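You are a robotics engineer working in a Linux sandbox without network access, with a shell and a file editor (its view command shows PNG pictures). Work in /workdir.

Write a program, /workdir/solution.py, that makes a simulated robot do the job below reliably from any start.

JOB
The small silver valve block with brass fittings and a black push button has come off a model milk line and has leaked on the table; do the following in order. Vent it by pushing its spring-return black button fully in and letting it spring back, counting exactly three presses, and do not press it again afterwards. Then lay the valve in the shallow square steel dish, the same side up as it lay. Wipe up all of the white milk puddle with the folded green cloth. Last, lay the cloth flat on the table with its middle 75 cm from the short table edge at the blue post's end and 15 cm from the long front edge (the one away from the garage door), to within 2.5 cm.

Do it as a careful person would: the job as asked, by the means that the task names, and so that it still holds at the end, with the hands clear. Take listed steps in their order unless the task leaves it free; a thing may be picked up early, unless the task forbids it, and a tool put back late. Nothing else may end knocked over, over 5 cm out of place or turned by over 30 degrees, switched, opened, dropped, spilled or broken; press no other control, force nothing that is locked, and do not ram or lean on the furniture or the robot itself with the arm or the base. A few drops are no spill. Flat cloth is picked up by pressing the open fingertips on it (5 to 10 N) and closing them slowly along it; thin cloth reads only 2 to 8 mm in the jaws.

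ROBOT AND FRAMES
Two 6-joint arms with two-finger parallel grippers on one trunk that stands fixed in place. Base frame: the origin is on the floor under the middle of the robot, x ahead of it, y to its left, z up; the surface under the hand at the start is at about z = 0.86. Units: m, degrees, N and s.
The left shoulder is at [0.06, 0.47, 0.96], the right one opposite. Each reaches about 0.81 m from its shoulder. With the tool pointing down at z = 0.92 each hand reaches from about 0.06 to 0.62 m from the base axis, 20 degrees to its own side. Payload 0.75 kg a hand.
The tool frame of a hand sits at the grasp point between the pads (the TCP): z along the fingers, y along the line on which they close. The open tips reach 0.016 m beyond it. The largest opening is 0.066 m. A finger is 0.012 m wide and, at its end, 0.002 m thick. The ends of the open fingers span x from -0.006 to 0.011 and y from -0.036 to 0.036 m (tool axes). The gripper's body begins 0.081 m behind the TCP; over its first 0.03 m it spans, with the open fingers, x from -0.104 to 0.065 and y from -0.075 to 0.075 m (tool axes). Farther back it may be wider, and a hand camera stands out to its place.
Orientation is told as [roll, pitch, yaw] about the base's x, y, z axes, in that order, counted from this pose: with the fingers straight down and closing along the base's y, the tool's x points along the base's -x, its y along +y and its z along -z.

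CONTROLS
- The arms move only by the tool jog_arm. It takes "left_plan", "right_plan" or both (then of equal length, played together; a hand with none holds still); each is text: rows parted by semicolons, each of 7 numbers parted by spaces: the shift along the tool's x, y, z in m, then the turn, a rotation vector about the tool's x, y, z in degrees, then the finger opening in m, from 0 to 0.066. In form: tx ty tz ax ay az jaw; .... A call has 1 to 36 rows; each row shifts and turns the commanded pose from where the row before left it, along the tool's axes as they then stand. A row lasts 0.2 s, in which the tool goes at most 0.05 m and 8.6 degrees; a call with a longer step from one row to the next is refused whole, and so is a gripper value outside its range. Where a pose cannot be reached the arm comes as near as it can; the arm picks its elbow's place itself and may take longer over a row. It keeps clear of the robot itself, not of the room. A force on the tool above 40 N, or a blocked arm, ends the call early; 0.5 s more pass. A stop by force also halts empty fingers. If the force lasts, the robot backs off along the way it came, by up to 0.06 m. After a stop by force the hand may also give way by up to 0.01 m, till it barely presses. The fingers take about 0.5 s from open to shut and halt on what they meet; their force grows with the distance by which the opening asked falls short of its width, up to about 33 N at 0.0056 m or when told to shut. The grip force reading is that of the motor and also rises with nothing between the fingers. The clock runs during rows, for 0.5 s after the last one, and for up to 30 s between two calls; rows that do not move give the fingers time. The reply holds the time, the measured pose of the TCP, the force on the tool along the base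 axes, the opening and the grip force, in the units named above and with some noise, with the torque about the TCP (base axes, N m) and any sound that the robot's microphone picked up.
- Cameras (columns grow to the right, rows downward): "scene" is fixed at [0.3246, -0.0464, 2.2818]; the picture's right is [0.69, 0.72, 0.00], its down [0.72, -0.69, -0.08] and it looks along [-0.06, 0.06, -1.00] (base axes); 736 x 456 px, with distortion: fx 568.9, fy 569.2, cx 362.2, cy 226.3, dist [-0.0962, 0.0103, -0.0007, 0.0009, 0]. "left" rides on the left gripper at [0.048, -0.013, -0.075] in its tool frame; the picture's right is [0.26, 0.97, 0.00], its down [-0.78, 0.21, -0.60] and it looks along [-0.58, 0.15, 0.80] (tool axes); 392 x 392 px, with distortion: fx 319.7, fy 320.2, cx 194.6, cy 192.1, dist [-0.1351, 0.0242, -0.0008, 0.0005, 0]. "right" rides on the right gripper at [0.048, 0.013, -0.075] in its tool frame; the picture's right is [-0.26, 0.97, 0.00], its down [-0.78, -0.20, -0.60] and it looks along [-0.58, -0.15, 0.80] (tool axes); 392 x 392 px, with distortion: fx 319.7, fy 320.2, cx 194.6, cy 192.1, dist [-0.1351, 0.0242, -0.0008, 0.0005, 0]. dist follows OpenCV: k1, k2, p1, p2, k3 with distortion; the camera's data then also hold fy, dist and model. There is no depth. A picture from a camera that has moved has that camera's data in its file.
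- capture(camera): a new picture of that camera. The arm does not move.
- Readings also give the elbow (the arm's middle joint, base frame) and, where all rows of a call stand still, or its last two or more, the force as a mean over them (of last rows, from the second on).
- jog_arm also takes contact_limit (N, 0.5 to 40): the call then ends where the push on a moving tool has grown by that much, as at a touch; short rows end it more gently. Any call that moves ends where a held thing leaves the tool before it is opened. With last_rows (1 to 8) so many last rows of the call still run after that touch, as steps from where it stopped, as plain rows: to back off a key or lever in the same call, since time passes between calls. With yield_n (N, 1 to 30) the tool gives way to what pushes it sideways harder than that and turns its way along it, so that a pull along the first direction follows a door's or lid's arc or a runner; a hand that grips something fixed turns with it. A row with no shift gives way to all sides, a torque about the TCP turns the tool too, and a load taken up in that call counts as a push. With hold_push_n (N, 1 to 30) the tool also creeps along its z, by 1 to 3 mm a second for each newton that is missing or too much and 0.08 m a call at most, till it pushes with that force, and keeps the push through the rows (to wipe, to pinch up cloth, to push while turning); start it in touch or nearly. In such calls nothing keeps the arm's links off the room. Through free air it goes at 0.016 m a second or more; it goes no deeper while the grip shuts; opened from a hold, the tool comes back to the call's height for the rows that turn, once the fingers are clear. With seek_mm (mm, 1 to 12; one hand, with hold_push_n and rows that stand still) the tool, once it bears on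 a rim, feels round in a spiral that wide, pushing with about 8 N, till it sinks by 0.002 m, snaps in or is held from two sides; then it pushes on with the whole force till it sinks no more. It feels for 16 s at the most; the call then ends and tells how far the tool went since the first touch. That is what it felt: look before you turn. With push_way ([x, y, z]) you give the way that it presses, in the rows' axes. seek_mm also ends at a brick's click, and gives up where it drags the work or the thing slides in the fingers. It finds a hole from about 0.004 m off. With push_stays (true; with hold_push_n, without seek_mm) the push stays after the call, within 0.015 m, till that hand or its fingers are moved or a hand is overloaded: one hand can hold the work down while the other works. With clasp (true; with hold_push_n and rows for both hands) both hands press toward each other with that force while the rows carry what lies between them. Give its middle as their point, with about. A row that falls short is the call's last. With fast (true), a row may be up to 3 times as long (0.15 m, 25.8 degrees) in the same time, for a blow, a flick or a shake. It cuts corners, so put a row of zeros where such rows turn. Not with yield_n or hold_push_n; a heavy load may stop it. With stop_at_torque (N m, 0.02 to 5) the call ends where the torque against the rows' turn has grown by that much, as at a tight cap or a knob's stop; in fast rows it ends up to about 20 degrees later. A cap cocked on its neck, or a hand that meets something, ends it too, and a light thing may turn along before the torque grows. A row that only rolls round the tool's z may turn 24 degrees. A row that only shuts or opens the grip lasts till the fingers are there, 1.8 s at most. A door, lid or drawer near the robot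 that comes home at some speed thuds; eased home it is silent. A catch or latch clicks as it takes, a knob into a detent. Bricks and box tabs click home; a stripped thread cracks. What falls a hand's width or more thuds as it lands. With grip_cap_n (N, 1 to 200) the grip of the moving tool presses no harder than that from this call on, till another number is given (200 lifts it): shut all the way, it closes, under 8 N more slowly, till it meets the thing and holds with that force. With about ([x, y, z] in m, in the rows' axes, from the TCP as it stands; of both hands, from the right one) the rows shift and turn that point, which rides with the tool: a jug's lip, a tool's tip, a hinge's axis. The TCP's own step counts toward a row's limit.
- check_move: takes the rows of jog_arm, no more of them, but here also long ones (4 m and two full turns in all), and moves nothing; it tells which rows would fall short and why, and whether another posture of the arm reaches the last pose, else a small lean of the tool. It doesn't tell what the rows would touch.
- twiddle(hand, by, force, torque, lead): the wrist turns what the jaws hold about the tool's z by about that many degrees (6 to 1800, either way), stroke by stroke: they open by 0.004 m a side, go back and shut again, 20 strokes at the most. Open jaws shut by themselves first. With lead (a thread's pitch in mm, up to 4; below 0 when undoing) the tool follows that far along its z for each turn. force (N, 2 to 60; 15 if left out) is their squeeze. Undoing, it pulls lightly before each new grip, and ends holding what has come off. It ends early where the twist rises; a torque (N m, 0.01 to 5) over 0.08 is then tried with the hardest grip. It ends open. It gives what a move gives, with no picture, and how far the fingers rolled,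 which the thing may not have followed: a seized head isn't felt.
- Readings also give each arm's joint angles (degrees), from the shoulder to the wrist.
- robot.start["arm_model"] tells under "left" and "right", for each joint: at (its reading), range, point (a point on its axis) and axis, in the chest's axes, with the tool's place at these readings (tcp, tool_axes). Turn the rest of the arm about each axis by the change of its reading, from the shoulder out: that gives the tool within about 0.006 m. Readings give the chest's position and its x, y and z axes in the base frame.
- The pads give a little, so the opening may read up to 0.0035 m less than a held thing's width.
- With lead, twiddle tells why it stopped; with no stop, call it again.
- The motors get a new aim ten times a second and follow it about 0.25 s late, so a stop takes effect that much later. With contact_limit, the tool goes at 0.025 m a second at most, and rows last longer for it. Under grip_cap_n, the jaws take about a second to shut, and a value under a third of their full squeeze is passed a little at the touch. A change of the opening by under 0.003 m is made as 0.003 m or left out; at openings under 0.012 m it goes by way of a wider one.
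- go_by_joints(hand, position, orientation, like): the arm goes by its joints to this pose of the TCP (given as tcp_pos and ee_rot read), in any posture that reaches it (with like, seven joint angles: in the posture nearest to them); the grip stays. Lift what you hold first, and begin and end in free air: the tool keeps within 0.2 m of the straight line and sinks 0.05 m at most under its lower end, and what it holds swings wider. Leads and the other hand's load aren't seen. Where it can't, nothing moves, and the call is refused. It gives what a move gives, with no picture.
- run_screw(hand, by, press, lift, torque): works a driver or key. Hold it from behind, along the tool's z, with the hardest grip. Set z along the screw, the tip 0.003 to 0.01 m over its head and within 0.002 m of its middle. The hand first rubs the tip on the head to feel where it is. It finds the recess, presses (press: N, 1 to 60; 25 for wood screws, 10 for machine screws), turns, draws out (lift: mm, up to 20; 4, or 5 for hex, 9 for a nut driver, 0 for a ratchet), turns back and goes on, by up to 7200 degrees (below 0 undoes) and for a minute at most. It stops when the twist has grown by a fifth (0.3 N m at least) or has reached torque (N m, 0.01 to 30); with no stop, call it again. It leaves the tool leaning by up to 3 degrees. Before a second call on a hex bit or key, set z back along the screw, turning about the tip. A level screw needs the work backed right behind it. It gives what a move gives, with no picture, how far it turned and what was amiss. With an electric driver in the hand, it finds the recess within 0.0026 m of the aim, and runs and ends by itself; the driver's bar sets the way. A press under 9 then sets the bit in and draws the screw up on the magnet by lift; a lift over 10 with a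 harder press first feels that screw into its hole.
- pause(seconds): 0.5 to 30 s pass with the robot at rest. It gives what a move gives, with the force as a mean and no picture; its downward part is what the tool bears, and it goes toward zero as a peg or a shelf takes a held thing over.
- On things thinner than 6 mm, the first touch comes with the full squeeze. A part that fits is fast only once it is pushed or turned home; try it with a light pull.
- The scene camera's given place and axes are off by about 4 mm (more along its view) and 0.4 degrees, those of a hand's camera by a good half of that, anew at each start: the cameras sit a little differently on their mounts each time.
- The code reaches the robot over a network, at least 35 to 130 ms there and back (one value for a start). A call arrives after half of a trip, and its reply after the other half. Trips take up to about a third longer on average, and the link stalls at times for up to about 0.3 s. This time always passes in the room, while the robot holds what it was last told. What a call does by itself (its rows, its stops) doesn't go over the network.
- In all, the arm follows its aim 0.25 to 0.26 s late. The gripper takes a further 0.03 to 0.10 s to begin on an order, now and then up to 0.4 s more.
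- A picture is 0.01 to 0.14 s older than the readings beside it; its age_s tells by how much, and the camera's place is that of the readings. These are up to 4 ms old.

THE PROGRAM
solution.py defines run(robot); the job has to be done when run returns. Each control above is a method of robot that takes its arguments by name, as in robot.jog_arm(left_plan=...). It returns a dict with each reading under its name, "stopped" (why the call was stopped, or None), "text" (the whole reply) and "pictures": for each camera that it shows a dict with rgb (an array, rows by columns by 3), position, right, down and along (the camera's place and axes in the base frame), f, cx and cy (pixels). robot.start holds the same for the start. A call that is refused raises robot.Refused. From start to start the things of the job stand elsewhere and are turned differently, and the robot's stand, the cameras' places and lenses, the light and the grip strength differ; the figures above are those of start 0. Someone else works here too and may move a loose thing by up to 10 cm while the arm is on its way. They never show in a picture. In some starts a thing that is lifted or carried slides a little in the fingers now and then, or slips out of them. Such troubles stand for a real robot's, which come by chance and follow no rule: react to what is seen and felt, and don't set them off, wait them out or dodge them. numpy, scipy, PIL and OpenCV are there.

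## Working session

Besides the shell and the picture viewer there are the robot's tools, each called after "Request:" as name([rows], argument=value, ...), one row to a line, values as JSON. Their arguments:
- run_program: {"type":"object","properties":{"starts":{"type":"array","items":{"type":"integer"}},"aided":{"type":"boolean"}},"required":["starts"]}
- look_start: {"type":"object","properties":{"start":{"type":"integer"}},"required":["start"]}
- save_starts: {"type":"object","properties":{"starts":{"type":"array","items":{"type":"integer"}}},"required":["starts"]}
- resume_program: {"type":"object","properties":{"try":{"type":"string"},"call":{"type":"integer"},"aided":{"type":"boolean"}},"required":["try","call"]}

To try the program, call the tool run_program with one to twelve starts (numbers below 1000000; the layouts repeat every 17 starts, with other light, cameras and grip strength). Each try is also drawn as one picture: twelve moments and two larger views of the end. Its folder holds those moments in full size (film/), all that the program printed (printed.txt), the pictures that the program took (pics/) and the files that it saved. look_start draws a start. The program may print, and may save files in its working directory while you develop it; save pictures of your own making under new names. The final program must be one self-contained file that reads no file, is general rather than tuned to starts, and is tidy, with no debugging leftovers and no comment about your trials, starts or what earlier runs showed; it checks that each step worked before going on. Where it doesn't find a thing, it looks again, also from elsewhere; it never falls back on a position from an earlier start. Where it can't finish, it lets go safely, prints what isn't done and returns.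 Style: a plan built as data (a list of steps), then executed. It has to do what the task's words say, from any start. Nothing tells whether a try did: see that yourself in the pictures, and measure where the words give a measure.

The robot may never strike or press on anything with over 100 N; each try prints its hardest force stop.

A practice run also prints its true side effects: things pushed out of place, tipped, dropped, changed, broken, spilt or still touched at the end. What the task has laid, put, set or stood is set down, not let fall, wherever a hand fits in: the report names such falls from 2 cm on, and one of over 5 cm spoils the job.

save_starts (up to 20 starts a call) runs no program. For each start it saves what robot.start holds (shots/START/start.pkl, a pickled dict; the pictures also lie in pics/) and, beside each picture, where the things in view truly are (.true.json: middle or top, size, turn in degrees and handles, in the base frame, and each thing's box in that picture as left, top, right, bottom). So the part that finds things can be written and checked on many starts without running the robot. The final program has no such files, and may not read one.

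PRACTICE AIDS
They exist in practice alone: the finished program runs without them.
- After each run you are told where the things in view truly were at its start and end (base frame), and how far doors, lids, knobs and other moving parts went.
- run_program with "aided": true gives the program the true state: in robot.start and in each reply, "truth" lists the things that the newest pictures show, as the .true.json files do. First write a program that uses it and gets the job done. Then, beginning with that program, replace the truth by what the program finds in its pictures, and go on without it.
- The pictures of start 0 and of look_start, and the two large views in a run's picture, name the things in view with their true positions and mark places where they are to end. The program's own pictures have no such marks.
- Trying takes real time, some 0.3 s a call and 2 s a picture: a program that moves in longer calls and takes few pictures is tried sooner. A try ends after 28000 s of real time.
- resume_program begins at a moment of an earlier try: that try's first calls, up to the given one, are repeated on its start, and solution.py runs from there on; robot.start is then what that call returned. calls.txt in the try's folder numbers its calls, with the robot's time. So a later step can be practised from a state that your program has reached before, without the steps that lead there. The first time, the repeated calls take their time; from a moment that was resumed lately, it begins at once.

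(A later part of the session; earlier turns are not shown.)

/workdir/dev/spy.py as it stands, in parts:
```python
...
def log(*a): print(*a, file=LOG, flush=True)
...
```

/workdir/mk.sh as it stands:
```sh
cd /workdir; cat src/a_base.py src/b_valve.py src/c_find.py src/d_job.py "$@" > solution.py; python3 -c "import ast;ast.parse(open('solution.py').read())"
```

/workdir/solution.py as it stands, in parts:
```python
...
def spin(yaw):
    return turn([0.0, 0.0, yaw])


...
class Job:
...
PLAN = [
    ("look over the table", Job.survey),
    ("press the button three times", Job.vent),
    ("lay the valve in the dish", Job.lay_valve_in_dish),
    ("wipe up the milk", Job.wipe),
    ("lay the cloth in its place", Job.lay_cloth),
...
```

```bash
cd /workdir && awk '/>> carry_over_dish/,/<< valve_is_in_dish/' runs/017_start62/log.txt | cut -c1-230 | head -80; ls runs/017_start62
```

```text
>> carry_over_dish 145.8
    mv l 151.7 n 26 push None [379.3 338.1 918.1] [  1.2   1.7 -81.6] lag [0.5 1.9 7. ] F [13.5 -5.6 -5. ] w 0.0104 30.3 q [113.7, -2.3, 62.6, -57.0] -58
    mv l 153.1 n 4 push None [376.8 343.8 907.8] [  0.8  -0.6 -80.6] lag [1.5 0.9 7.1] F [13.3 -6.1 -4.6] w 0.0104 30.7 q [116.3, 0.1, 59.4, -59.0] -59
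  valve 23 True [383. 312. 903.] [-0.8  1.7  9.2] stroke 0 match 0.91 pad [20.2 34.5  5.9] [  2.4   0.2 -89.8] ([0.385, 0.321, 0.9], 96.0, 4, -0.0) w 0.0104
  dishfit 23 (array([0.3828, 0.3229, 0.8613]), array([ 1.5, -2.2, 55.1]), '0.41') spot 0.64 [0.384  0.3116 0.86  ] [[0.381, 0.324, 0.866], 143.0]
    mv l 155.1 n 4 push None [376.7 352.4 909.2] [  3.    2.2 -79.5] lag [0.2 0.9 6.3] F [14.5 -5.2 -5.3] w 0.0104 30.1 q [117.2, -4.1, 59.1, -55.1] -57
  valve 24 True [384. 321. 902.] [ 2.2 -0.9 10.1] stroke 0 match 0.90 pad [20.3 34.5  5.8] [  1.9   0.  -89.7] ([0.385, 0.331, 0.901], 97.0, 7, -0.0) w 0.0104
  dishfit 24 (array([0.3823, 0.3226, 0.8618]), array([ 0.7, -3.1, 55.2]), '0.53') spot 0.41 [0.3828 0.3229 0.8613] [[0.381, 0.324, 0.866], 143.0]
>> let_go 155.1
    mv l 156.8 n 2 push None [376.  352.7 907.5] [  3.    2.2 -79.5] lag [0.9 0.6 4. ] F [12.9 -5.  -1.5] w 0.0104 30.9 q [117.5, -4.1, 58.7, -55.0] -57
    mv l 157.8 n 2 push None [376.2 352.6 905.8] [  3.3   2.  -79.5] lag [0.7 0.7 1.7] F [ 9.4 -3.7 -0.1] w 0.0104 30.7 q [117.9, -4.1, 58.0, -55.0] -57
    mv l 158.7 n 2 push None [377.  351.9 904.6] [  3.7   1.8 -79.6] lag [-0.1  1.4 -1.1] F [ 5.6 -1.9  1.9] w 0.0104 30.9 q [118.2, -4.2, 57.2, -55.0] -57
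    mv l 159.7 n 2 push None [377.4 352.1 902.6] [  4.    1.5 -79.6] lag [-0.5  1.2 -3.1] F [ 3.9 -0.8  3.8] w 0.0104 30.5 q [118.6, -4.2, 56.3, -54.9] -57
    mv l 160.7 n 2 push None [377.7 351.6 900. ] [  4.4   1.3 -79.5] lag [-0.8  1.7 -4.5] F [ 1.1 -0.9  4.9] w 0.0104 30.7 q [119.1, -4.3, 55.4, -54.9] -57
    mv l 161.7 n 2 push None [378.  351.6 896.1] [  4.3   1.3 -79.5] lag [-1.1  1.7 -4.6] F [ 1.2 -0.3  5.3] w 0.0104 30.5 q [119.4, -4.3, 54.7, -54.8] -57
    mv l 162.7 n 2 push None [378.3 351.5 893.2] [  4.4   1.3 -79.5] lag [-1.4  1.8 -5.7] F [ 1.3 -0.6  5. ] w 0.0104 30.7 q [119.6, -4.3, 54.1, -54.7] -57
    mv l 163.7 n 2 push None [378.  351.6 889.2] [  4.4   1.3 -79.6] lag [-1.1  1.7 -5.7] F [ 0.8 -0.7  4.3] w 0.0104 30.7 q [120.0, -4.4, 53.3, -54.7] -57
    mv l 164.7 n 2 push None [378.5 351.6 886.3] [  4.6   1.2 -79.7] lag [-1.6  1.7 -6.8] F [-0.5  1.7  8.5] w 0.0105 30.7 q [120.2, -4.5, 52.5, -54.7] -57
    mv l 165.7 n 2 push None [379.  351.4 883.2] [  4.8   1.1 -79.7] lag [-2.1  1.9 -7.7] F [ 0.8 -1.1 11.7] w 0.0105 30.6 q [120.6, -4.6, 51.6, -54.6] -57
    mv l 167.9 n 7 push None [380.2 352.3 881.2] [  5.2   1.3 -79.3] lag [-3.3  1.  -5.7] F [ 2.3 -0.5  7.7] w 0.0239 0.0 q [120.7, -5.1, 51.1, -53.8] -57
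    mv l 169.7 n 6 push None [374.1 355.  919.8] [  3.2   2.6 -79.1] lag [ 2.8 -1.7  8.5] F [ 1.5  0.2 -8.5] w 0.0244 0.1 q [116.8, -4.5, 61.1, -54.6] -57
    mv l 171.1 n 4 push None [379.3 352.3 928.8] [  4.6   1.5 -79.7] lag [ 3.7 -1.7  9.7] F [ 2.2 -1.  -7.2] w 0.0244 0.1 q [116.1, -4.3, 60.8, -55.4] -57
    mv l 172.5 n 3 push None [379.5 352.4 928.8] [  4.7   1.5 -79.7] lag [ 3.5 -1.8  9.7] F [ 3.2 -0.5 -6.9] w 0.0657 0.0 q [116.1, -4.4, 60.8, -55.3] -57
    mv l 173.7 n 3 push None [379.5 352.4 928.8] [  4.7   1.5 -79.7] lag [ 3.5 -1.8  9.7] F [ 2.9  0.1 -7.6] w 0.0657 0.0 q [116.1, -4.4, 60.8, -55.3] -57
    mv l 175.5 n 6 push None [ 380.1  356.9 1016.1] [  0.4  -0.3 -79.7] lag [0.2 1.4 9.7] F [ 2.2 -1.5 -8.8] w 0.0657 0.0 q [102.5, 0.1, 80.5, -60.3] -60
  valve 25 True [382. 319. 880.] [-3.2 -1.4 10.3] stroke 0 match 0.84 pad [ 30.2  32.  138.1] [ -1.1   2.9 -90. ] ([0.381, 0.331, 0.878], 97.0, 0, -0.0) w 0.0657
  dishspot 25 (array([0.3791, 0.3166, 0.86  ]), 57, 0.32)
  dishfit 25 (array([0.3724, 0.3134, 0.8504]), array([ 3.7,  2.7, 55.2]), '0.52') spot 0.32 [0.3791 0.3166 0.86  ] [[0.374, 0.326, 0.866], 144.0]
<< valve_is_in_dish True
calls.txt
film
film.png
log.txt
pics
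printed.txt
solution.py
v000_scene.pkl
v001_left.pkl
v002_left.pkl
v003_left.pkl
v004_left.pkl
v005_left.pkl
v006_left.pkl
v007_left.pkl
v008_left.pkl
v009_left.pkl
v010_left.pkl
v011_left.pkl
v012_left.pkl
v013_left.pkl
v014_left.pkl
v015_left.pkl
v016_left.pkl
v017_left.pkl
v018_left.pkl
v019_left.pkl
v020_left.pkl
v021_left.pkl
v022_left.pkl
v023_left.pkl
v024_left.pkl
v025_left.pkl
v026_scene.pkl
v027_right.pkl
v028_scene.pkl
v029_right.pkl
v030_scene.pkl
v031_right.pkl
v032_scene.pkl
```

```bash
cd /workdir && cat dev/x_milk.py dev/x_edge.py dev/sum.sh dev/vs.py; ls dev
```

```text
def milk_look(j):
    arm = j.use(j.left); p = at(j.puddle.mean(0), 0)
    arm.reach(*arm.pose_at(p, tool_axes(yaw=bearing(p - arm.shoulder)), (-0.07, 0, 0.12)), 0.006, 0.04)
    arm.look(); log('EDGE milk pic', SPY.n - 1)
PLAN.insert(4, ('milk look', milk_look))
def edge_test(j):
    e = j.short_edge_from_dish(); log('EDGE hand-scene %.1f mm' % (1000 * (e.offset - e.outward @ j.on_table([0.15, 0]))), j.short.length)
PLAN.insert(1, ('edge test', edge_test))
for d in "$@"; do echo "== $d"; grep -E "^(EDGE|PRESS|STOPPED|END|>> shift)|heard: [^c]|out of reach|False| milk|None spot" $d/log.txt | grep -v 'milk 0 ' | tr -s ' ' | cut -c1-135; done
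import sys; sys.path.insert(0,'dev')
from data import *
# usage: vs.py cols run:n,n,n ...
ims=[]
for a in sys.argv[2:]:
    r,ns=a.split(':')
    for n in ns.split(','): ims.append(label(masked(lv('runs/%s/v%03d_*'%(r,int(n)))),r+' '+n))
sheet('/tmp/a.png',ims,int(sys.argv[1]))
calib.py
calib2.py
cam.py
data.py
dbg.py
drift.py
e1.py
e2.py
e3.py
e4.py
edge2.py
edge3.py
edge4.py
fit2.py
fit3.py
fitset.py
lib0.py
mont.py
ov.py
sceneerr.py
spy.py
sum.sh
tips.py
vs.py
x_drift.py
x_edge.py
x_milk.py
```

```bash
cd /workdir && cat > dev/x_moved.py <<'EOF'
def _offset(j, k):
    rng = np.random.default_rng(int(1e4 * abs(j.front.offset)) + k)
    a = rng.uniform(80, 280); r = rng.uniform(0.03, 0.1)
    return r * spin(a)[:, 0]
def fool_dish(j):
    o = _offset(j, 0); log('EDGE dish belief off', o)
    j.dish = j.dish._replace(origin=j.dish.origin + o, axes=spin(o[1] * 250) @ j.dish.axes)
PLAN.insert(2, ('fool dish', fool_dish))
_boc = Job.bear_on_cloth
CNT = [0]
def boc(j, far):
    CNT[0] += 1
    if CNT[0] == 1:
        o = _offset(j, 1); log('EDGE cloth belief off', o)
        j.cloth = j.cloth._replace(middle=j.cloth.middle + o[:2])
    return _boc(j, far)
Job.bear_on_cloth = boc
EOF
sh mk.sh dev/spy.py dev/x_moved.py && tail -25 solution.py | head -8
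```

```text
_run = run
def run(robot):
    global SPY
    SPY = Spy(robot)
    try: _run(SPY)
    except Exception:
        import traceback; log(traceback.format_exc()); print('CRASH')
    log('END', SPY.last['t'], 'clicks', JOB.left.clicks, JOB.right.clicks, verdict()); print('t', SPY.last['t'], 'clicks', JOB.left.clicks)
```

Request:
run_program(starts=[0,3,5,7,9,11], aided=true)

```text
start 0: the program ran to its end; ended at 379 s after 235 calls; force stops 0; side effects: none; picture: runs/018_start0/film.png
truly, at the start (base frame, m): black valve button middle [0.335, 0.151, 0.876], slid to -0.0 (shut 0.0, open 0.004); push-button air valve middle [0.299, 0.153, 0.874], turned 96.0 degrees; weigh dish top [0.375, 0.425, 0.864], turned -12.0 degrees; folded cleaning cloth middle [0.31, -0.215, 0.87], turned -33.0 degrees; table front strip top [0.325, -0.12, 0.86], turned -90.0 degrees; square weighing dish middle [0.375, 0.425, 0.866], turned -12.0 degrees; steel spur gear middle [0.525, -0.255, 0.874], turned -90.0 degrees; set-screw shaft collar middle [0.5, -0.33, 0.867], turned -90.0 degrees; bearing inner ring middle [0.621, 0.313, 0.892], turned to 0.0 degrees (shut 0.0, open 360.0); scrubbing brush middle [0.615, -0.265, 0.877], turned -8.0 degrees; black pillow block bearing middle [0.623, 0.313, 0.893], turned -90.0 degrees
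truly, at the end (base frame, m): black valve button middle [0.411, 0.452, 0.88], slid to -0.0 (shut 0.0, open 0.004); push-button air valve middle [0.379, 0.435, 0.878], turned 126.0 degrees; weigh dish top [0.374, 0.425, 0.864], turned -12.0 degrees; folded cleaning cloth middle [0.338, -0.082, 0.87], turned -2.0 degrees; table front strip top [0.325, -0.12, 0.86], turned -90.0 degrees
truly, parts that move: black valve button slides from 0 (shut) to 4 (open) mm: -0 at the start, -0 to 4 on the way, -0 at the end; bearing inner ring turns from 0 (shut) to 360 (open) degrees: 0 at the start, 0 to 0 on the way, 0 at the end; long puller jaw turns from -4 (shut) to 45 (open) degrees: -0 at the start, -0 to -0 on the way, -0 at the end; short puller jaw turns from -4 (shut) to 45 (open) degrees: -0 at the start, -0 to -0 on the way, -0 at the end; puller forcing screw turns from 0 (shut) to 6912 (open) degrees: 1440 at the start, 1440 to 1440 on the way, 1440 at the end
Done: look over the table.
Done: press the button three times.
Done: fool dish.
Done: lay the valve in the dish.
Done: wipe up the milk.
Done: lay the cloth in its place.
t 378.5 clicks 3

start 3: the program ran to its end; ended at 374 s after 226 calls; force stops 0; side effects: none; picture: runs/018_start3/film.png
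truly, at the start (base frame, m): black valve button middle [0.235, 0.04, 0.876], slid to -0.0 (shut 0.0, open 0.004); push-button air valve middle [0.249, 0.073, 0.874], turned -15.0 degrees; weigh dish top [0.4, 0.301, 0.864], turned -176.0 degrees; folded cleaning cloth middle [0.342, -0.203, 0.87], turned -125.0 degrees; table front strip top [0.325, -0.17, 0.86], turned -90.0 degrees; square weighing dish middle [0.4, 0.301, 0.866], turned -176.0 degrees; bearing inner ring middle [0.621, 0.263, 0.892], turned to 0.0 degrees (shut 0.0, open 360.0); steel spur gear middle [0.525, -0.305, 0.874], turned -90.0 degrees; black pillow block bearing middle [0.623, 0.263, 0.893], turned -90.0 degrees; set-screw shaft collar middle [0.5, -0.38, 0.867], turned -90.0 degrees; scrubbing brush middle [0.615, -0.315, 0.877], turned -8.0 degrees; dark v-belt sheave middle [0.604, 0.402, 0.872], turned -90.0 degrees
truly, at the end (base frame, m): black valve button middle [0.384, 0.277, 0.88], slid to -0.0 (shut 0.0, open 0.004); push-button air valve middle [0.41, 0.301, 0.878], turned -40.0 degrees; weigh dish top [0.4, 0.301, 0.864], turned -176.0 degrees; folded cleaning cloth middle [0.338, -0.124, 0.87], turned -92.0 degrees; table front strip top [0.325, -0.17, 0.86], turned -90.0 degrees
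truly, parts that move: black valve button slides from 0 (shut) to 4 (open) mm: -0 at the start, -0 to 4 on the way, -0 at the end; bearing inner ring turns from 0 (shut) to 360 (open) degrees: 0 at the start, 0 to 0 on the way, 0 at the end; long puller jaw turns from -4 (shut) to 45 (open) degrees: -0 at the start, -0 to -0 on the way, -0 at the end; short puller jaw turns from -4 (shut) to 45 (open) degrees: -0 at the start, -0 to -0 on the way, -0 at the end; puller forcing screw turns from 0 (shut) to 6912 (open) degrees: 1440 at the start, 1440 to 1440 on the way, 1440 at the end
Done: look over the table.
Done: press the button three times.
Done: fool dish.
Done: lay the valve in the dish.
Done: wipe up the milk.
Done: lay the cloth in its place.
t 373.7 clicks 3

start 5: the program ran to its end; ended at 573 s after 406 calls; force stops 0; side effects: none; picture: runs/018_start5/film.png
truly, at the start (base frame, m): black valve button middle [0.43, 0.096, 0.876], slid to -0.0 (shut 0.0, open 0.004); push-button air valve middle [0.404, 0.121, 0.874], turned 54.0 degrees; weigh dish top [0.277, 0.357, 0.864], turned -87.0 degrees; folded cleaning cloth middle [0.289, -0.296, 0.87], turned 76.0 degrees; table front strip top [0.325, -0.17, 0.86], turned -90.0 degrees; square weighing dish middle [0.277, 0.357, 0.866], turned -87.0 degrees; bearing inner ring middle [0.621, 0.263, 0.892], turned to 0.0 degrees (shut 0.0, open 360.0); black pillow block bearing middle [0.623, 0.263, 0.893], turned -90.0 degrees; steel spur gear middle [0.525, -0.305, 0.874], turned -90.0 degrees; dark v-belt sheave middle [0.605, 0.402, 0.872], turned -90.0 degrees; set-screw shaft collar middle [0.5, -0.38, 0.867], turned -90.0 degrees
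truly, at the end (base frame, m): black valve button middle [0.278, 0.336, 0.88], slid to -0.0 (shut 0.0, open 0.004); push-button air valve middle [0.256, 0.364, 0.878], turned 47.0 degrees; weigh dish top [0.261, 0.365, 0.864], turned -88.0 degrees; folded cleaning cloth middle [0.342, -0.136, 0.87], turned 89.0 degrees; table front strip top [0.325, -0.17, 0.86], turned -90.0 degrees
truly, parts that move: black valve button slides from 0 (shut) to 4 (open) mm: -0 at the start, -0 to 4 on the way, -0 at the end; bearing inner ring turns from 0 (shut) to 360 (open) degrees: 0 at the start, 0 to 0 on the way, 0 at the end; short puller jaw turns from -4 (shut) to 45 (open) degrees: -0 at the start, -0 to -0 on the way, -0 at the end; long puller jaw turns from -4 (shut) to 45 (open) degrees: -0 at the start, -0 to -0 on the way, -0 at the end
Done: look over the table.
Done: press the button three times.
Done: fool dish.
Done: lay the valve in the dish.
Done: wipe up the milk.
Done: lay the cloth in its place.
t 572.5 clicks 3

start 7: the program ran to its end; ended at 390 s after 237 calls; force stops 0; side effects: none; picture: runs/018_start7/film.png
truly, at the start (base frame, m): black valve button middle [0.267, -0.009, 0.876], slid to -0.0 (shut 0.0, open 0.004); push-button air valve middle [0.259, 0.026, 0.874], turned 20.0 degrees; weigh dish top [0.366, 0.203, 0.864], turned -46.0 degrees; folded cleaning cloth middle [0.348, -0.308, 0.87], turned -167.0 degrees; table front strip top [0.325, -0.22, 0.86], turned -90.0 degrees; square weighing dish middle [0.366, 0.203, 0.866], turned -46.0 degrees; steel spur gear middle [0.525, -0.355, 0.874], turned -90.0 degrees; set-screw shaft collar middle [0.5, -0.43, 0.867], turned -90.0 degrees; bearing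 inner ring middle [0.621, 0.213, 0.892], turned to 0.0 degrees (shut 0.0, open 360.0); black pillow block bearing middle [0.623, 0.213, 0.893], turned -90.0 degrees; scrubbing brush middle [0.615, -0.365, 0.877], turned -8.0 degrees; tin with rust-guard oil middle [0.515, -0.545, 0.882], turned -90.0 degrees; push-type grease gun middle [0.622, -0.455, 0.879], turned 2.0 degrees; dark v-belt sheave middle [0.604, 0.352, 0.872], turned -90.0 degrees; polished stepped shaft middle [0.672, 0.327, 0.873], turned -90.0 degrees
truly, at the end (base frame, m): black valve button middle [0.367, 0.165, 0.88], slid to -0.0 (shut 0.0, open 0.004); push-button air valve middle [0.374, 0.2, 0.878], turned -2.0 degrees; weigh dish top [0.365, 0.206, 0.864], turned -46.0 degrees; folded cleaning cloth middle [0.338, -0.169, 0.87], turned 179.0 degrees; table front strip top [0.325, -0.22, 0.86], turned -90.0 degrees
truly, parts that move: black valve button slides from 0 (shut) to 4 (open) mm: -0 at the start, -0 to 4 on the way, -0 at the end; bearing inner ring turns from 0 (shut) to 360 (open) degrees: 0 at the start, 0 to 0 on the way, 0 at the end; long puller jaw turns from -4 (shut) to 45 (open) degrees: -0 at the start, -0 to -0 on the way, -0 at the end; short puller jaw turns from -4 (shut) to 45 (open) degrees: -0 at the start, -0 to -0 on the way, -0 at the end
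Done: look over the table.
Done: press the button three times.
Done: fool dish.
Done: lay the valve in the dish.
Done: wipe up the milk.
Done: lay the cloth in its place.
t 390.0 clicks 3

start 9: the program ran to its end; ended at 434 s after 254 calls; force stops 0; side effects: none; picture: runs/018_start9/film.png
truly, at the start (base frame, m): black valve button middle [0.306, -0.004, 0.876], slid to -0.0 (shut 0.0, open 0.004); push-button air valve middle [0.271, 0.004, 0.874], turned 85.0 degrees; weigh dish top [0.412, 0.341, 0.864], turned 73.0 degrees; folded cleaning cloth middle [0.322, -0.22, 0.87], turned 50.0 degrees; table front strip top [0.325, -0.17, 0.86], turned -90.0 degrees; square weighing dish middle [0.412, 0.341, 0.866], turned 73.0 degrees; steel spur gear middle [0.525, -0.305, 0.874], turned -90.0 degrees; set-screw shaft collar middle [0.5, -0.38, 0.867], turned -90.0 degrees; bearing inner ring middle [0.621, 0.263, 0.892], turned to 0.0 degrees (shut 0.0, open 360.0); black pillow block bearing middle [0.623, 0.263, 0.893], turned -90.0 degrees; scrubbing brush middle [0.615, -0.315, 0.877], turned -8.0 degrees; dark v-belt sheave middle [0.604, 0.402, 0.872], turned -90.0 degrees; push-type grease gun middle [0.622, -0.405, 0.879], turned 2.0 degrees; tin with rust-guard oil middle [0.515, -0.495, 0.882], turned -90.0 degrees; polished stepped shaft middle [0.672, 0.377, 0.873], turned -90.0 degrees
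truly, at the end (base frame, m): black valve button middle [0.436, 0.304, 0.88], slid to -0.0 (shut 0.0, open 0.004); push-button air valve middle [0.424, 0.337, 0.878], turned 29.0 degrees; weigh dish top [0.412, 0.341, 0.864], turned 73.0 degrees; folded cleaning cloth middle [0.339, -0.131, 0.87], turned 70.0 degrees; table front strip top [0.325, -0.17, 0.86], turned -90.0 degrees
truly, parts that move: black valve button slides from 0 (shut) to 4 (open) mm: -0 at the start, -0 to 4 on the way, -0 at the end; bearing inner ring turns from 0 (shut) to 360 (open) degrees: 0 at the start, 0 to 0 on the way, 0 at the end; long puller jaw turns from -4 (shut) to 45 (open) degrees: -0 at the start, -0 to -0 on the way, -0 at the end; short puller jaw turns from -4 (shut) to 45 (open) degrees: -0 at the start, -0 to -0 on the way, -0 at the end; puller forcing screw turns from 0 (shut) to 6912 (open) degrees: 1440 at the start, 1440 to 1440 on the way, 1440 at the end; grease gun nozzle slides from 0 (shut) to 14 (open) mm: -0 at the start, -0 to -0 on the way, -0 at the end
Done: look over the table.
Done: press the button three times.
Done: fool dish.
Done: lay the valve in the dish.
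Done: wipe up the milk.
Done: lay the cloth in its place.
t 434.0 clicks 3

start 11: the program ran to its end; ended at 350 s after 221 calls; force stops 0; side effects: none; picture: runs/018_start11/film.png
truly, at the start (base frame, m): black valve button middle [0.394, 0.149, 0.876], slid to -0.0 (shut 0.0, open 0.004); push-button air valve middle [0.386, 0.184, 0.874], turned 20.0 degrees; weigh dish top [0.381, 0.324, 0.864], turned 143.0 degrees; folded cleaning cloth middle [0.337, -0.139, 0.87], turned -63.0 degrees; table front strip top [0.375, -0.12, 0.86], turned -90.0 degrees; square weighing dish middle [0.381, 0.324, 0.866], turned 143.0 degrees; steel spur gear middle [0.575, -0.255, 0.874], turned -90.0 degrees; set-screw shaft collar middle [0.55, -0.33, 0.867], turned -90.0 degrees; scrubbing brush middle [0.665, -0.265, 0.877], turned -8.0 degrees; bearing inner ring middle [0.671, 0.313, 0.892], turned to 0.0 degrees (shut 0.0, open 360.0); push-type grease gun middle [0.672, -0.355, 0.879], turned 2.0 degrees; tin with rust-guard oil middle [0.565, -0.445, 0.882], turned -90.0 degrees
truly, at the end (base frame, m): black valve button middle [0.392, 0.284, 0.88], slid to -0.0 (shut 0.0, open 0.004); push-button air valve middle [0.393, 0.32, 0.878], turned 7.0 degrees; weigh dish top [0.38, 0.326, 0.864], turned 143.0 degrees; folded cleaning cloth middle [0.385, -0.088, 0.87], turned -78.0 degrees; table front strip top [0.375, -0.12, 0.86], turned -90.0 degrees
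truly, parts that move: black valve button slides from 0 (shut) to 4 (open) mm: -0 at the start, -0 to 4 on the way, -0 at the end; bearing inner ring turns from 0 (shut) to 360 (open) degrees: 0 at the start, 0 to 0 on the way, 0 at the end; long puller jaw turns from -4 (shut) to 45 (open) degrees: -0 at the start, -0 to -0 on the way, -0 at the end; short puller jaw turns from -4 (shut) to 45 (open) degrees: -0 at the start, -0 to -0 on the way, -0 at the end
Done: look over the table.
Done: press the button three times.
Done: fool dish.
Done: lay the valve in the dish.
Done: wipe up the milk.
Done: lay the cloth in its place.
t 349.6 clicks 3
```

```bash
cd /workdir && for d in runs/018_*; do echo "== $d"; grep -E "^(EDGE|STOPPED|END|>> (shift|pick|carry|let)|<< valve_is|<< pick)|dishfit|dishspot|shows_cloth|heard: [^c]" $d/log.txt | tr -s ' ' | cut -c1-170; done
```

```text
== runs/018_start0
 dishspot 0 (array([0.3794, 0.4289, 0.86 ]), 78, 0.58)
EDGE dish belief off [-0.03 0.0553 0. ]
>> pick_up_valve 117.2
<< pick_up_valve True
>> carry_over_dish 147.1
 dishfit 25 None spot 0.58 [0.3494 0.4842 0.86 ] [[0.375, 0.425, 0.866], -12.0]
>> let_go 165.8
 dishspot 26 None
 dishspot 27 (array([0.3794, 0.4289, 0.86 ]), 78, 0.58)
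<< valve_is_in_dish False
>> pick_up_valve 192.2
<< pick_up_valve True
>> carry_over_dish 220.1
 dishfit 34 (array([0.3833, 0.4252, 0.858 ]), array([-1.2, 0.3, 75.4]), '0.60') spot 0.58 [0.3794 0.4289 0.86 ] [[0.375, 0.425, 0.866], -12.0]
>> let_go 228.1
 dishspot 35 (array([0.3803, 0.4398, 0.86 ]), 75, 0.41)
 dishfit 35 (array([0.3761, 0.4353, 0.8683]), array([ 1.6, -2.5, 75.5]), '0.75') spot 0.41 [0.3803 0.4398 0.86 ] [[0.374, 0.425, 0.866], -12.0]
<< valve_is_in_dish True
EDGE cloth belief off [-0.011 0.0314 0. ]
 shows_cloth 37 True
 shows_cloth 39 True
 shows_cloth 41 True
END 378.5 clicks 3 0 ('cloth', [-2.0, -2.0], 'valve', 45, 0.878, 0)
== runs/018_start11
 dishspot 0 (array([0.3824, 0.3128, 0.86 ]), 54, 0.65)
EDGE dish belief off [-0.0747 -0.0463 0. ]
>> pick_up_valve 103.0
<< pick_up_valve True
>> carry_over_dish 127.7
 dishfit 22 None spot 0.65 [0.3077 0.2665 0.86 ] [[0.381, 0.324, 0.866], 143.0]
>> let_go 136.0
 dishspot 23 (array([0.3602, 0.3097, 0.86 ]), 57, 0.39)
 dishfit 23 (array([0.364 , 0.3155, 0.8598]), array([-0.1, 2.8, 58. ]), '0.42') spot 0.39 [0.3602 0.3097 0.86 ] [[0.381, 0.324, 0.866], 143.0]
<< valve_is_in_dish False
>> pick_up_valve 152.7
<< pick_up_valve True
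>> carry_over_dish 170.8
 dishfit 28 (array([0.3782, 0.319 , 0.8592]), array([-0.3, 6. , 57.1]), '0.63') spot 0.42 [0.364 0.3155 0.8598] [[0.381, 0.324, 0.866], 143.0]
 dishfit 29 (array([0.3754, 0.3223, 0.856 ]), array([-0.4, 4.9, 57.6]), '0.48') spot 0.63 [0.3782 0.319 0.8592] [[0.381, 0.324, 0.866], 143.0]
>> let_go 180.4
 dishspot 30 (array([0.3832, 0.3149, 0.86 ]), 57, 0.35)
 dishfit 30 (array([0.3804, 0.3182, 0.8582]), array([-2.4, 0.3, 55.6]), '0.78') spot 0.35 [0.3832 0.3149 0.86 ] [[0.38, 0.326, 0.866], 143.0]
<< valve_is_in_dish True
EDGE cloth belief off [-0.0707 0.0256 0. ]
 shows_cloth 32 False
 shows_cloth 34 True
 shows_cloth 36 True
 shows_cloth 38 True
END 349.6 clicks 3 0 ('cloth', [-5.0, -8.0], 'valve', 46, 0.878, 0)
== runs/018_start3
 dishspot 0 (array([0.401 , 0.3085, 0.86 ]), 3, 0.57)
EDGE dish belief off [-0.0005 -0.099 0. ]
>> pick_up_valve 105.6
<< pick_up_valve True
>> carry_over_dish 128.9
 dishfit 21 None spot 0.57 [0.4005 0.2096 0.86 ] [[0.4, 0.301, 0.866], -176.0]
>> let_go 141.7
 dishspot 22 None
 dishspot 23 (array([0.401 , 0.3085, 0.86 ]), 3, 0.57)
<< valve_is_in_dish False
>> pick_up_valve 173.3
<< pick_up_valve True
>> carry_over_dish 198.2
 dishfit 29 None spot 0.57 [0.401 0.3085 0.86 ] [[0.4, 0.301, 0.866], -176.0]
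>> let_go 206.8
 dishspot 30 (array([0.403 , 0.3065, 0.86 ]), 3, 0.39)
 dishfit 30 (array([0.4011, 0.305 , 0.8596]), array([ 1. , -2.9, 2.6]), '0.83') spot 0.39 [0.403 0.3065 0.86 ] [[0.4, 0.301, 0.866], -176.0]
<< valve_is_in_dish True
EDGE cloth belief off [-0.0751 -0.0356 0. ]
 shows_cloth 32 False
 shows_cloth 34 True
 shows_cloth 36 True
 shows_cloth 38 True
END 373.7 clicks 3 0 ('cloth', [-2.0, 6.0], 'valve', 49, 0.878, 0)
== runs/018_start5
 dishspot 0 (array([0.2784, 0.3542, 0.86 ]), 3, 0.63)
EDGE dish belief off [-0.0293 0.0191 0. ]
>> pick_up_valve 116.2
<< pick_up_valve True
>> carry_over_dish 152.4
 dishfit 25 (array([0.2387, 0.3544, 0.8613]), array([-1.3, -0.2, 2.7]), '0.56') spot 0.63 [0.2491 0.3733 0.86 ] [[0.277, 0.357, 0.866], -87.0]
 dishfit 26 (array([0.2328, 0.3545, 0.8615]), array([-2.2, 3.4, 1.3]), '0.77') spot 0.56 [0.2387 0.3544 0.8613] [[0.277, 0.357, 0.866], -87.0]
>> let_go 163.2
 dishspot 27 (array([0.2569, 0.3518, 0.86 ]), 3, 0.34)
 dishfit 27 (array([0.2608, 0.3508, 0.8603]), array([-2.5, 1.7, 2.4]), '0.62') spot 0.34 [0.2569 0.3518 0.86 ] [[0.277, 0.357, 0.866], -87.0]
<< valve_is_in_dish False
>> pick_up_valve 179.5
<< pick_up_valve True
>> carry_over_dish 204.9
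 dishfit 34 (array([0.2394, 0.3535, 0.8603]), array([-3.1, 2. , 2.2]), '0.65') spot 0.62 [0.2608 0.3508 0.8603] [[0.275, 0.357, 0.866], -87.0]
 dishfit 35 (array([0.2322, 0.3522, 0.8532]), array([-4.7, 2.1, 2. ]), '0.77') spot 0.65 [0.2394 0.3535 0.8603] [[0.275, 0.357, 0.866], -87.0]
 dishfit 36 (array([0.2307, 0.3534, 0.8552]), array([-5.6, 5.8, 1.1]), '0.60') spot 0.77 [0.2322 0.3522 0.8532] [[0.275, 0.357, 0.866], -87.0]
>> let_go 212.6
 dishspot 37 (array([0.2536, 0.352 , 0.86 ]), 3, 0.37)
 dishfit 37 (array([0.2586, 0.3513, 0.8624]), array([-3.8, 2.1, 2.1]), '0.65') spot 0.37 [0.2536 0.352 0.86 ] [[0.275, 0.357, 0.866], -87.0]
<< valve_is_in_dish False
>> pick_up_valve 225.4
<< pick_up_valve True
>> carry_over_dish 249.8
 dishfit 44 (array([0.2406, 0.3519, 0.8634]), array([-5.7, 2.8, 3.5]), '0.71') spot 0.65 [0.2586 0.3513 0.8624] [[0.274, 0.358, 0.866], -87.0]
 dishfit 45 (array([0.2355, 0.3534, 0.863 ]), array([-6.2, 3.3, 1.6]), '0.77') spot 0.71 [0.2406 0.3519 0.8634] [[0.274, 0.358, 0.866], -87.0]
 dishfit 46 (array([0.2328, 0.352 , 0.856 ]), array([-7. , 3.2, 1.2]), '0.78') spot 0.77 [0.2355 0.3534 0.863 ] [[0.274, 0.358, 0.866], -87.0]
>> let_go 259.1
 dishspot 47 (array([0.2551, 0.3509, 0.86 ]), 3, 0.33)
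 dishfit 47 (array([0.2584, 0.3514, 0.8611]), array([-2.9, 1.6, 2.2]), '0.60') spot 0.33 [0.2551 0.3509 0.86 ] [[0.274, 0.358, 0.866], -87.0]
<< valve_is_in_dish False
>> pick_up_valve 276.0
<< pick_up_valve True
>> carry_over_dish 297.7
 dishfit 54 (array([0.2385, 0.3544, 0.8597]), array([-3.1, 2.3, 2.4]), '0.64') spot 0.60 [0.2584 0.3514 0.8611] [[0.27, 0.359, 0.866], -87.0]
 dishfit 55 (array([0.2334, 0.3549, 0.858 ]), array([-3. , 1. , 1.7]), '0.76') spot 0.64 [0.2385 0.3544 0.8597] [[0.27, 0.359, 0.866], -87.0]
 dishfit 56 (array([0.2271, 0.3551, 0.8574]), array([-0.5, 2.3, 2.2]), '0.47') spot 0.76 [0.2334 0.3549 0.858 ] [[0.27, 0.359, 0.866], -87.0]
 dishfit 57 (array([0.2264, 0.3555, 0.8573]), array([-0.6, 2.5, 2.3]), '0.44') spot 0.47 [0.2271 0.3551 0.8574] [[0.27, 0.359, 0.866], -87.0]
>> let_go 307.0
 dishspot 58 (array([0.246 , 0.3504, 0.86 ]), 0, 0.36)
 dishfit 58 (array([0.2525, 0.3532, 0.8607]), array([-3.1, 2.1, 2.2]), '0.64') spot 0.36 [0.246 0.3504 0.86 ] [[0.269, 0.359, 0.866], -87.0]
<< valve_is_in_dish False
>> pick_up_valve 322.1
<< pick_up_valve True
>> carry_over_dish 345.2
 dishfit 65 (array([0.2385, 0.3562, 0.8612]), array([-2.9, 2.1, 3. ]), '0.63') spot 0.64 [0.2525 0.3532 0.8607] [[0.266, 0.36, 0.866], -87.0]
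 dishfit 66 (array([0.2329, 0.3576, 0.8601]), array([-1.1, 4.7, 1.6]), '0.73') spot 0.63 [0.2385 0.3562 0.8612] [[0.266, 0.36, 0.866], -87.0]
>> let_go 351.4
 dishspot 67 (array([0.2426, 0.3603, 0.86 ]), 0, 0.41)
 dishfit 67 (array([0.2423, 0.3608, 0.8583]), array([-0.9, 6. , 2.2]), '0.56') spot 0.41 [0.2426 0.3603 0.86 ] [[0.259, 0.365, 0.866], -88.0]
<< valve_is_in_dish False
>> pick_up_valve 366.4
<< pick_up_valve True
>> carry_over_dish 388.6
 dishfit 74 (array([0.2371, 0.3599, 0.8576]), array([-0.8, 4.2, 3.8]), '0.77') spot 0.56 [0.2423 0.3608 0.8583] [[0.263, 0.364, 0.866], -86.0]
 dishfit 75 (array([0.2278, 0.3656, 0.8548]), array([0.5, 6.6, 3.2]), '0.55') spot 0.77 [0.2371 0.3599 0.8576] [[0.263, 0.364, 0.866], -86.0]
 dishfit 76 (array([0.235 , 0.3668, 0.8515]), array([2.9, 9.6, 4.2]), '0.54') spot 0.55 [0.2278 0.3656 0.8548] [[0.263, 0.364, 0.866], -86.0]
 dishfit 77 (array([0.2293, 0.3672, 0.8504]), array([ 4.8, 10.2, 3.8]), '0.77') spot 0.54 [0.235 0.3668 0.8515] [[0.263, 0.364, 0.866], -86.0]
>> let_go 399.1
 dishspot 78 (array([0.2468, 0.3583, 0.86 ]), 3, 0.41)
 dishfit 78 (array([0.2447, 0.3599, 0.8578]), array([-0.2, 5.9, 2.8]), '0.59') spot 0.41 [0.2468 0.3583 0.86 ] [[0.261, 0.365, 0.866], -88.0]
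<< valve_is_in_dish True
EDGE cloth belief off [-0.0059 0.0515 0. ]
 shows_cloth 80 False
 shows_cloth 82 True
 shows_cloth 84 True
 shows_cloth 86 True
END 572.5 clicks 3 0 ('cloth', [2.0, -6.0], 'valve', 51, 0.878, 0)
== runs/018_start7
 dishspot 0 (array([0.3674, 0.215 , 0.86 ]), 42, 0.59)
EDGE dish belief off [-0.0005 -0.099 0. ]
>> pick_up_valve 122.2
<< pick_up_valve True
>> carry_over_dish 149.4
 dishfit 21 None spot 0.59 [0.3669 0.1161 0.86 ] [[0.366, 0.203, 0.866], -46.0]
>> let_go 161.4
 dishspot 22 None
 dishspot 23 (array([0.3674, 0.215 , 0.86 ]), 42, 0.59)
<< valve_is_in_dish False
>> pick_up_valve 189.2
<< pick_up_valve True
>> carry_over_dish 214.7
 dishfit 29 (array([0.3654, 0.2089, 0.8603]), array([-0.4, -0. , 45.3]), '0.49') spot 0.59 [0.3674 0.215 0.86 ] [[0.366, 0.203, 0.866], -46.0]
 dishfit 30 (array([0.3679, 0.2105, 0.8587]), array([ 0.1, 1. , 39.7]), '0.42') spot 0.49 [0.3654 0.2089 0.8603] [[0.366, 0.203, 0.866], -46.0]
>> let_go 225.0
 dishspot 31 (array([0.3676, 0.2091, 0.86 ]), 45, 0.42)
 dishfit 31 (array([0.3614, 0.213 , 0.8575]), array([ 0.3, -0.1, 45.5]), '0.83') spot 0.42 [0.3676 0.2091 0.86 ] [[0.365, 0.206, 0.866], -46.0]
<< valve_is_in_dish True
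EDGE cloth belief off [-0.0751 -0.0356 0. ]
 shows_cloth 33 False
 shows_cloth 35 True
 shows_cloth 37 True
 shows_cloth 39 True
END 390.0 clicks 3 0 ('cloth', [-2.0, 11.0], 'valve', 43, 0.878, 0)
== runs/018_start9
 dishspot 0 (array([0.4106, 0.3569, 0.86 ]), 72, 0.59)
EDGE dish belief off [-0.0293 0.0191 0. ]
>> pick_up_valve 102.9
<< pick_up_valve True
>> carry_over_dish 130.1
 dishfit 21 None spot 0.59 [0.3813 0.376 0.86 ] [[0.412, 0.341, 0.866], 73.0]
>> let_go 153.1
 dishspot 22 None
 dishspot 23 (array([0.4106, 0.3569, 0.86 ]), 72, 0.59)
<< valve_is_in_dish False
>> pick_up_valve 181.3
<< pick_up_valve True
>> carry_over_dish 209.4
 dishfit 29 (array([0.4123, 0.3346, 0.858 ]), array([-2.2, 1. , 73.8]), '0.46') spot 0.59 [0.4106 0.3569 0.86 ] [[0.412, 0.341, 0.866], 73.0]
 dishfit 30 (array([0.4094, 0.3371, 0.8505]), array([-0.5, 2.2, 72.6]), '0.69') spot 0.46 [0.4123 0.3346 0.858 ] [[0.412, 0.341, 0.866], 73.0]
>> let_go 229.8
 dishspot 31 (array([0.4132, 0.3338, 0.86 ]), 72, 0.36)
 dishfit 31 (array([0.4123, 0.3328, 0.8613]), array([-1.6, 2.4, 73. ]), '0.87') spot 0.36 [0.4132 0.3338 0.86 ] [[0.412, 0.341, 0.866], 73.0]
<< valve_is_in_dish True
EDGE cloth belief off [-0.0059 0.0515 0. ]
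 shows_cloth 33 False
 shows_cloth 35 True
 shows_cloth 37 True
 shows_cloth 39 True
 shows_cloth 41 True
END 434.0 clicks 3 0 ('cloth', [-1.0, -1.0], 'valve', 46, 0.878, 0)
```

```bash
cd /workdir && awk '/>> carry_over_dish/,/<< valve_is_in_dish/' runs/018_start5/log.txt | tr -s ' ' | cut -c1-200 | head -62; python3 dev/vs.py 3 018_start5:25,26,27,35,36,37
```

```text
>> carry_over_dish 152.4
 mv l 158.0 n 25 push None [235.2 350.6 921.1] [-0.5 0.1 53.2] lag [-0.4 4. 0.7] F [11. -9.5 -2. ] w 0.0302 19.6 q [139.4, 0.1, 61.8, 87.2] 87
 mv l 159.6 n 5 push None [232.2 356.8 911.2] [ 0.7 0.1 54. ] lag [-1.1 3.2 -3.2] F [ 1.1 -2.8 5.5] w 0.0302 19.8 q [141.0, 0.1, 60.5, 87.2] 87
 mv l 161.0 n 4 push None [231.6 357.9 904.5] [ 1.1 0.4 54. ] lag [-1.2 1.3 -4.5] F [ 0.4 -1.9 6.3] w 0.0302 19.6 q [141.7, 0.4, 59.3, 86.6] 87
 valve 25 True [249. 375. 902.] [ -0.4 -0.6 -36.7] stroke 0 match 0.93 pad [ 18.3 -27.9 2.3] [ 1.6 0. 90.7] ([0.26, 0.379, 0.9], 52.0, 5, -0.0) w 0.0302
 dishfit 25 (array([0.2387, 0.3544, 0.8613]), array([-1.3, -0.2, 2.7]), '0.56') spot 0.63 [0.2491 0.3733 0.86 ] [[0.277, 0.357, 0.866], -87.0]
 mv l 163.2 n 5 push None [217.4 342.9 903.6] [ 1.9 0.7 48.4] lag [ 0.8 -1.3 -0. ] F [-3.8 3.6 -5.7] w 0.0302 20.0 q [141.8, 0.7, 59.9, 86.3] 87
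 valve 26 True [237. 358. 901.] [ -0.7 0.5 -42.4] stroke 0 match 0.94 pad [ 18.3 -28.3 2.7] [ 1.3 0.1 90.8] ([0.248, 0.361, 0.899], 46.0, 4, -0.0) w 0.0302
 dishfit 26 (array([0.2328, 0.3545, 0.8615]), array([-2.2, 3.4, 1.3]), '0.77') spot 0.56 [0.2387 0.3544 0.8613] [[0.277, 0.357, 0.866], -87.0]
>> let_go 163.2
 mv l 164.8 n 2 push None [218.4 341.1 903. ] [ 1.4 0.6 48.1] lag [-0.2 0.5 -3.4] F [-1.3 2.7 4.1] w 0.0302 20.2 q [141.8, 0.7, 59.2, 86.3] 87
 mv l 165.8 n 2 push None [219.9 339.5 900.6] [ 1.1 0.6 48. ] lag [-1.7 2.1 -5. ] F [2.7 0.4 6.3] w 0.0302 19.8 q [141.9, 0.7, 58.3, 86.3] 87
 mv l 166.8 n 2 push None [220.1 339.3 896.4] [ 1.1 0.6 48.1] lag [-1.9 2.3 -4.8] F [ 1. -0.3 6.5] w 0.0302 19.7 q [142.4, 0.7, 57.2, 86.3] 87
 mv l 167.8 n 2 push None [220.1 339.3 892.5] [ 1.1 0.6 48.1] lag [-1.9 2.3 -4.9] F [ 0.6 -1.6 6.6] w 0.0302 19.8 q [142.8, 0.7, 56.3, 86.3] 87
 mv l 168.9 n 2 push None [219.5 340.1 888.2] [ 1.1 0.6 48. ] lag [-1.3 1.5 -4.6] F [-0.1 -2.5 6.2] w 0.0302 19.1 q [143.4, 0.7, 55.2, 86.2] 87
 mv l 169.9 n 2 push None [220.8 339.3 885.9] [ 0.8 0.6 48. ] lag [-2.6 2.3 -6.3] F [ 0.6 2. 15.6] w 0.0303 19.7 q [143.6, 0.7, 54.3, 86.2] 87
 mv l 172.1 n 7 push None [219.9 338.7 882.7] [ 1.1 0.6 48. ] lag [-1.7 2.9 -3.1] F [ 0.6 -1.3 4.2] w 0.0442 0.1 q [143.8, 0.7, 53.7, 86.3] 87
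 mv l 174.1 n 6 push None [216.1 341.1 927.2] [ 2.7 0.7 48. ] lag [2.1 0.5 3.7] F [ 1.7 0.1 -10.1] w 0.0442 0.0 q [138.4, 0.7, 66.2, 86.5] 87
 mv l 175.1 n 2 push None [218.3 339.1 929.4] [ 1.7 0.7 48. ] lag [3.7 0.1 4.3] F [ 0.5 0.1 -7.2] w 0.0442 0.2 q [138.1, 0.8, 65.8, 86.5] 87
 mv l 176.5 n 3 push None [218.4 339.1 929.9] [ 1.6 0.7 48. ] lag [3.6 0.1 3.8] F [ 2.2 -0.6 -8.1] w 0.066 0.1 q [138.1, 0.8, 65.8, 86.5] 87
 mv l 177.7 n 3 push None [218.4 339.1 929.9] [ 1.6 0.7 48. ] lag [3.6 0.1 3.8] F [ 0.3 -1.5 -6.8] w 0.066 0.1 q [138.1, 0.8, 65.8, 86.5] 87
 mv l 179.5 n 6 push None [ 212. 329.9 1013.4] [-0.4 0. 48.2] lag [ 1.7 -1.1 5.1] F [ 2. 0. -7.5] w 0.066 0.0 q [126.2, 0.0, 82.2, 90.9] 91
 valve 27 True [230. 349. 880.] [ -8.5 0.9 -44.8] stroke 0 match 0.89 pad [ 20.9 -49.9 127.6] [-1.9 -8.4 93. ] ([0.251, 0.356, 0.878], 46.0, 1, -0.0) w 0.066
 dishspot 27 (array([0.2569, 0.3518, 0.86 ]), 3, 0.34)
 dishfit 27 (array([0.2608, 0.3508, 0.8603]), array([-2.5, 1.7, 2.4]), '0.62') spot 0.34 [0.2569 0.3518 0.86 ] [[0.277, 0.357, 0.866], -87.0]
<< valve_is_in_dish False
>> carry_over_dish 204.9
 mv l 206.5 n 5 push None [241.7 337.4 915.3] [-2.1 3.9 47.8] lag [ 4.5 -2.2 -1. ] F [-10.7 7.4 -2.6] w 0.0302 19.9 q [138.6, 5.0, 59.0, 77.6] 80
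 mv l 208.0 n 4 push None [244.7 335. 908.5] [-1.8 3.8 47.9] lag [ 2.3 -0.3 -1.4] F [-5.3 5.5 0.4] w 0.0302 20.0 q [138.6, 4.8, 57.5, 78.0] 81
 valve 34 True [264. 350. 902.] [ -3.1 1.8 -42.2] stroke 0 match 0.94 pad [ 17.6 -28.4 5.3] [-3.7 0.7 89.9] ([0.275, 0.353, 0.899], 46.0, 2, -0.0) w 0.0302
 dishfit 34 (array([0.2394, 0.3535, 0.8603]), array([-3.1, 2. , 2.2]), '0.65') spot 0.62 [0.2608 0.3508 0.8603] [[0.275, 0.357, 0.866], -87.0]
 mv l 210.4 n 6 push None [223.3 339.7 909.6] [-3.7 4.4 47. ] lag [-0.2 0.9 0.1] F [10.2 -6. -1.9] w 0.0302 19.5 q [143.1, 5.9, 56.9, 77.9] 81
 valve 35 True [243. 355. 903.] [ -3.7 -0.8 -42.9] stroke 0 match 0.94 pad [ 17.6 -28.6 5.6] [-3.1 0.7 90. ] ([0.254, 0.357, 0.9], 46.0, 2, -0.0) w 0.0302
 dishfit 35 (array([0.2322, 0.3522, 0.8532]), array([-4.7, 2.1, 2. ]), '0.77') spot 0.65 [0.2394 0.3535 0.8603] [[0.275, 0.357, 0.866], -87.0]
 mv l 212.6 n 5 push None [214.7 339. 900.8] [-4.7 5.7 46.7] lag [-1.2 2.8 -0.1] F [ 9.1 -9.3 -1.4] w 0.0302 19.2 q [145.8, 7.9, 54.3, 76.3] 81
 valve 36 True [235. 354. 892.] [ -4.1 -1.4 -43.2] stroke 0 match 0.93 pad [ 17.7 -29. 6.8] [-3.4 1.7 90. ] ([0.245, 0.357, 0.89], 45.0, 3, -0.0) w 0.0302
 dishfit 36 (array([0.2307, 0.3534, 0.8552]), array([-5.6, 5.8, 1.1]), '0.60') spot 0.77 [0.2322 0.3522 0.8532] [[0.275, 0.357, 0.866], -87.0]
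>> let_go 212.6
 mv l 214.2 n 2 push None [214. 340.2 898. ] [-4.9 5.7 46.7] lag [-0.5 1.6 -1.3] F [ 7. -6.2 0.7] w 0.0302 19.5 q [146.4, 8.0, 53.5, 76.0] 81
 mv l 215.2 n 2 push None [215.1 339.4 896.9] [-5.6 5.7 46.7] lag [-1.6 2.4 -4.2] F [ 2.9 -4.7 9. ] w 0.0302 20.0 q [146.8, 8.3, 52.5, 75.8] 80
 mv l 216.2 n 2 push None [215.9 338.9 895. ] [-6.1 5.6 46.8] lag [-2.4 2.9 -6.3] F [-1.2 -1.4 12. ] w 0.0302 19.5 q [147.1, 8.4, 51.5, 75.7] 81
 mv l 218.2 n 7 push None [216.1 339.5 893.8] [-6.1 5.6 46.7] lag [-2.6 2.3 -5.1] F [0.9 0.5 7.6] w 0.0445 0.1 q [147.4, 8.5, 51.2, 75.4] 80
 mv l 220.1 n 6 push None [211.1 341. 924.9] [-4.3 5.8 46.9] lag [2.4 0.8 4. ] F [ 1.4 0.7 -9.8] w 0.0445 0.1 q [143.1, 7.3, 60.9, 77.8] 81
 mv l 221.2 n 2 push None [215. 339.1 930.1] [-5.6 5.6 46.8] lag [3.5 1.2 3.9] F [ 1. -1.4 -6.8] w 0.0445 0.1 q [142.5, 7.4, 60.9, 77.5] 81
 mv l 222.6 n 3 push None [216. 339. 930.8] [-6. 5.5 46.9] lag [2.5 1.3 3.2] F [ 2.8 -0.5 -6.6] w 0.0655 0.0 q [142.5, 7.4, 60.6, 77.5] 81
 mv l 223.8 n 3 push None [216. 339. 930.8] [-6. 5.5 46.9] lag [2.5 1.3 3.2] F [ 3.4 -0.2 -7.4] w 0.0655 0.0 q [142.5, 7.4, 60.6, 77.5] 81
 mv l 225.4 n 5 push None [ 206.9 327.8 1007. ] [-0.9 -0.2 46.6] lag [ 3.1 -1.7 2.2] F [-3. 3.7 -8.8] w 0.0655 0.1 q [127.8, -0.2, 80.7, 90.9] 91
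 valve 37 True [230. 353. 879.] [ -8.1 0.4 -45.5] stroke 0 match 0.89 pad [ 22.7 -56.1 121.4] [-1.7 -8.3 92.2] ([0.251, 0.358, 0.878], 45.0, 1, -0.0) w 0.0655
 dishspot 37 (array([0.2536, 0.352 , 0.86 ]), 3, 0.37)
 dishfit 37 (array([0.2586, 0.3513, 0.8624]), array([-3.8, 2.1, 2.1]), '0.65') spot 0.37 [0.2536 0.352 0.86 ] [[0.275, 0.357, 0.866], -87.0]
<< valve_is_in_dish False
>> carry_over_dish 249.8
 mv l 251.4 n 5 push None [241.1 338.4 918.9] [-2.6 4.3 48.5] lag [ 4.2 -0.5 -1.7] F [-8.7 7.5 -3.4] w 0.0303 19.1 q [138.7, 5.4, 59.4, 77.8] 80
 mv l 252.8 n 4 push None [245.2 336.5 911.3] [-2.4 4. 48.6] lag [ 0.4 2.5 -4.3] F [ 1.1 -0.1 5. ] w 0.0303 19.6 q [138.7, 5.2, 57.7, 77.9] 81
 mv l 253.8 n 2 push None [243.2 339. 908.8] [-1.9 4. 48.7] lag [-1.4 3.1 -4.5] F [ 0.9 -0.1 3.9] w 0.0303 20.1 q [139.2, 5.1, 57.6, 77.7] 81
 valve 44 True [262. 353. 903.] [ -4.4 1.1 -42.2] stroke 0 match 0.94 pad [ 17.7 -27.3 3.8] [-3.1 -0.3 90.8] ([0.273, 0.357, 0.9], 46.0, 1, -0.0) w 0.0303
 dishfit 44 (array([0.2406, 0.3519, 0.8634]), array([-5.7, 2.8, 3.5]), '0.71') spot 0.65 [0.2586 0.3513 0.8624] [[0.274, 0.358, 0.866], -87.0]
 mv l 256.0 n 5 push None [221.7 343.7 909.6] [-3.3 5.9 49.3] lag [ 0.4 1.4 -0.7] F [10.3 -6.8 -0.5] w 0.0303 19.3 q [143.5, 7.6, 57.5, 77.2] 81
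 mv l 257.1 n 2 push None [224.2 342.1 909.8] [-5.1 5.8 49.5] lag [ 0. 1.2 -1.3] F [11.5 -5.9 -0.9] w 0.0303 19.9 q [144.0, 7.9, 55.9, 77.0] 81
 valve 45 True [243. 357. 903.] [ -5.9 -3.7 -41. ] stroke 0 match 0.94 pad [ 17.9 -27.7 4.6] [-1.6 -0.1 90.8] ([0.253, 0.36, 0.9], 47.0, 4, -0.0) w 0.0303
 dishfit 45 (array([0.2355, 0.3534, 0.863 ]), array([-6.2, 3.3, 1.6]), '0.77') spot 0.71 [0.2406 0.3519 0.8634] [[0.274, 0.358, 0.866], -87.0]
 mv l 259.1 n 4 push None [218.5 344.7 908.8] [-3.9 6.5 47.3] lag [0.1 0.6 0.3] F [ 8.2 -3.2 -4.3] w 0.0303 19.9 q [144.2, 8.6, 57.4, 74.2] 79
```

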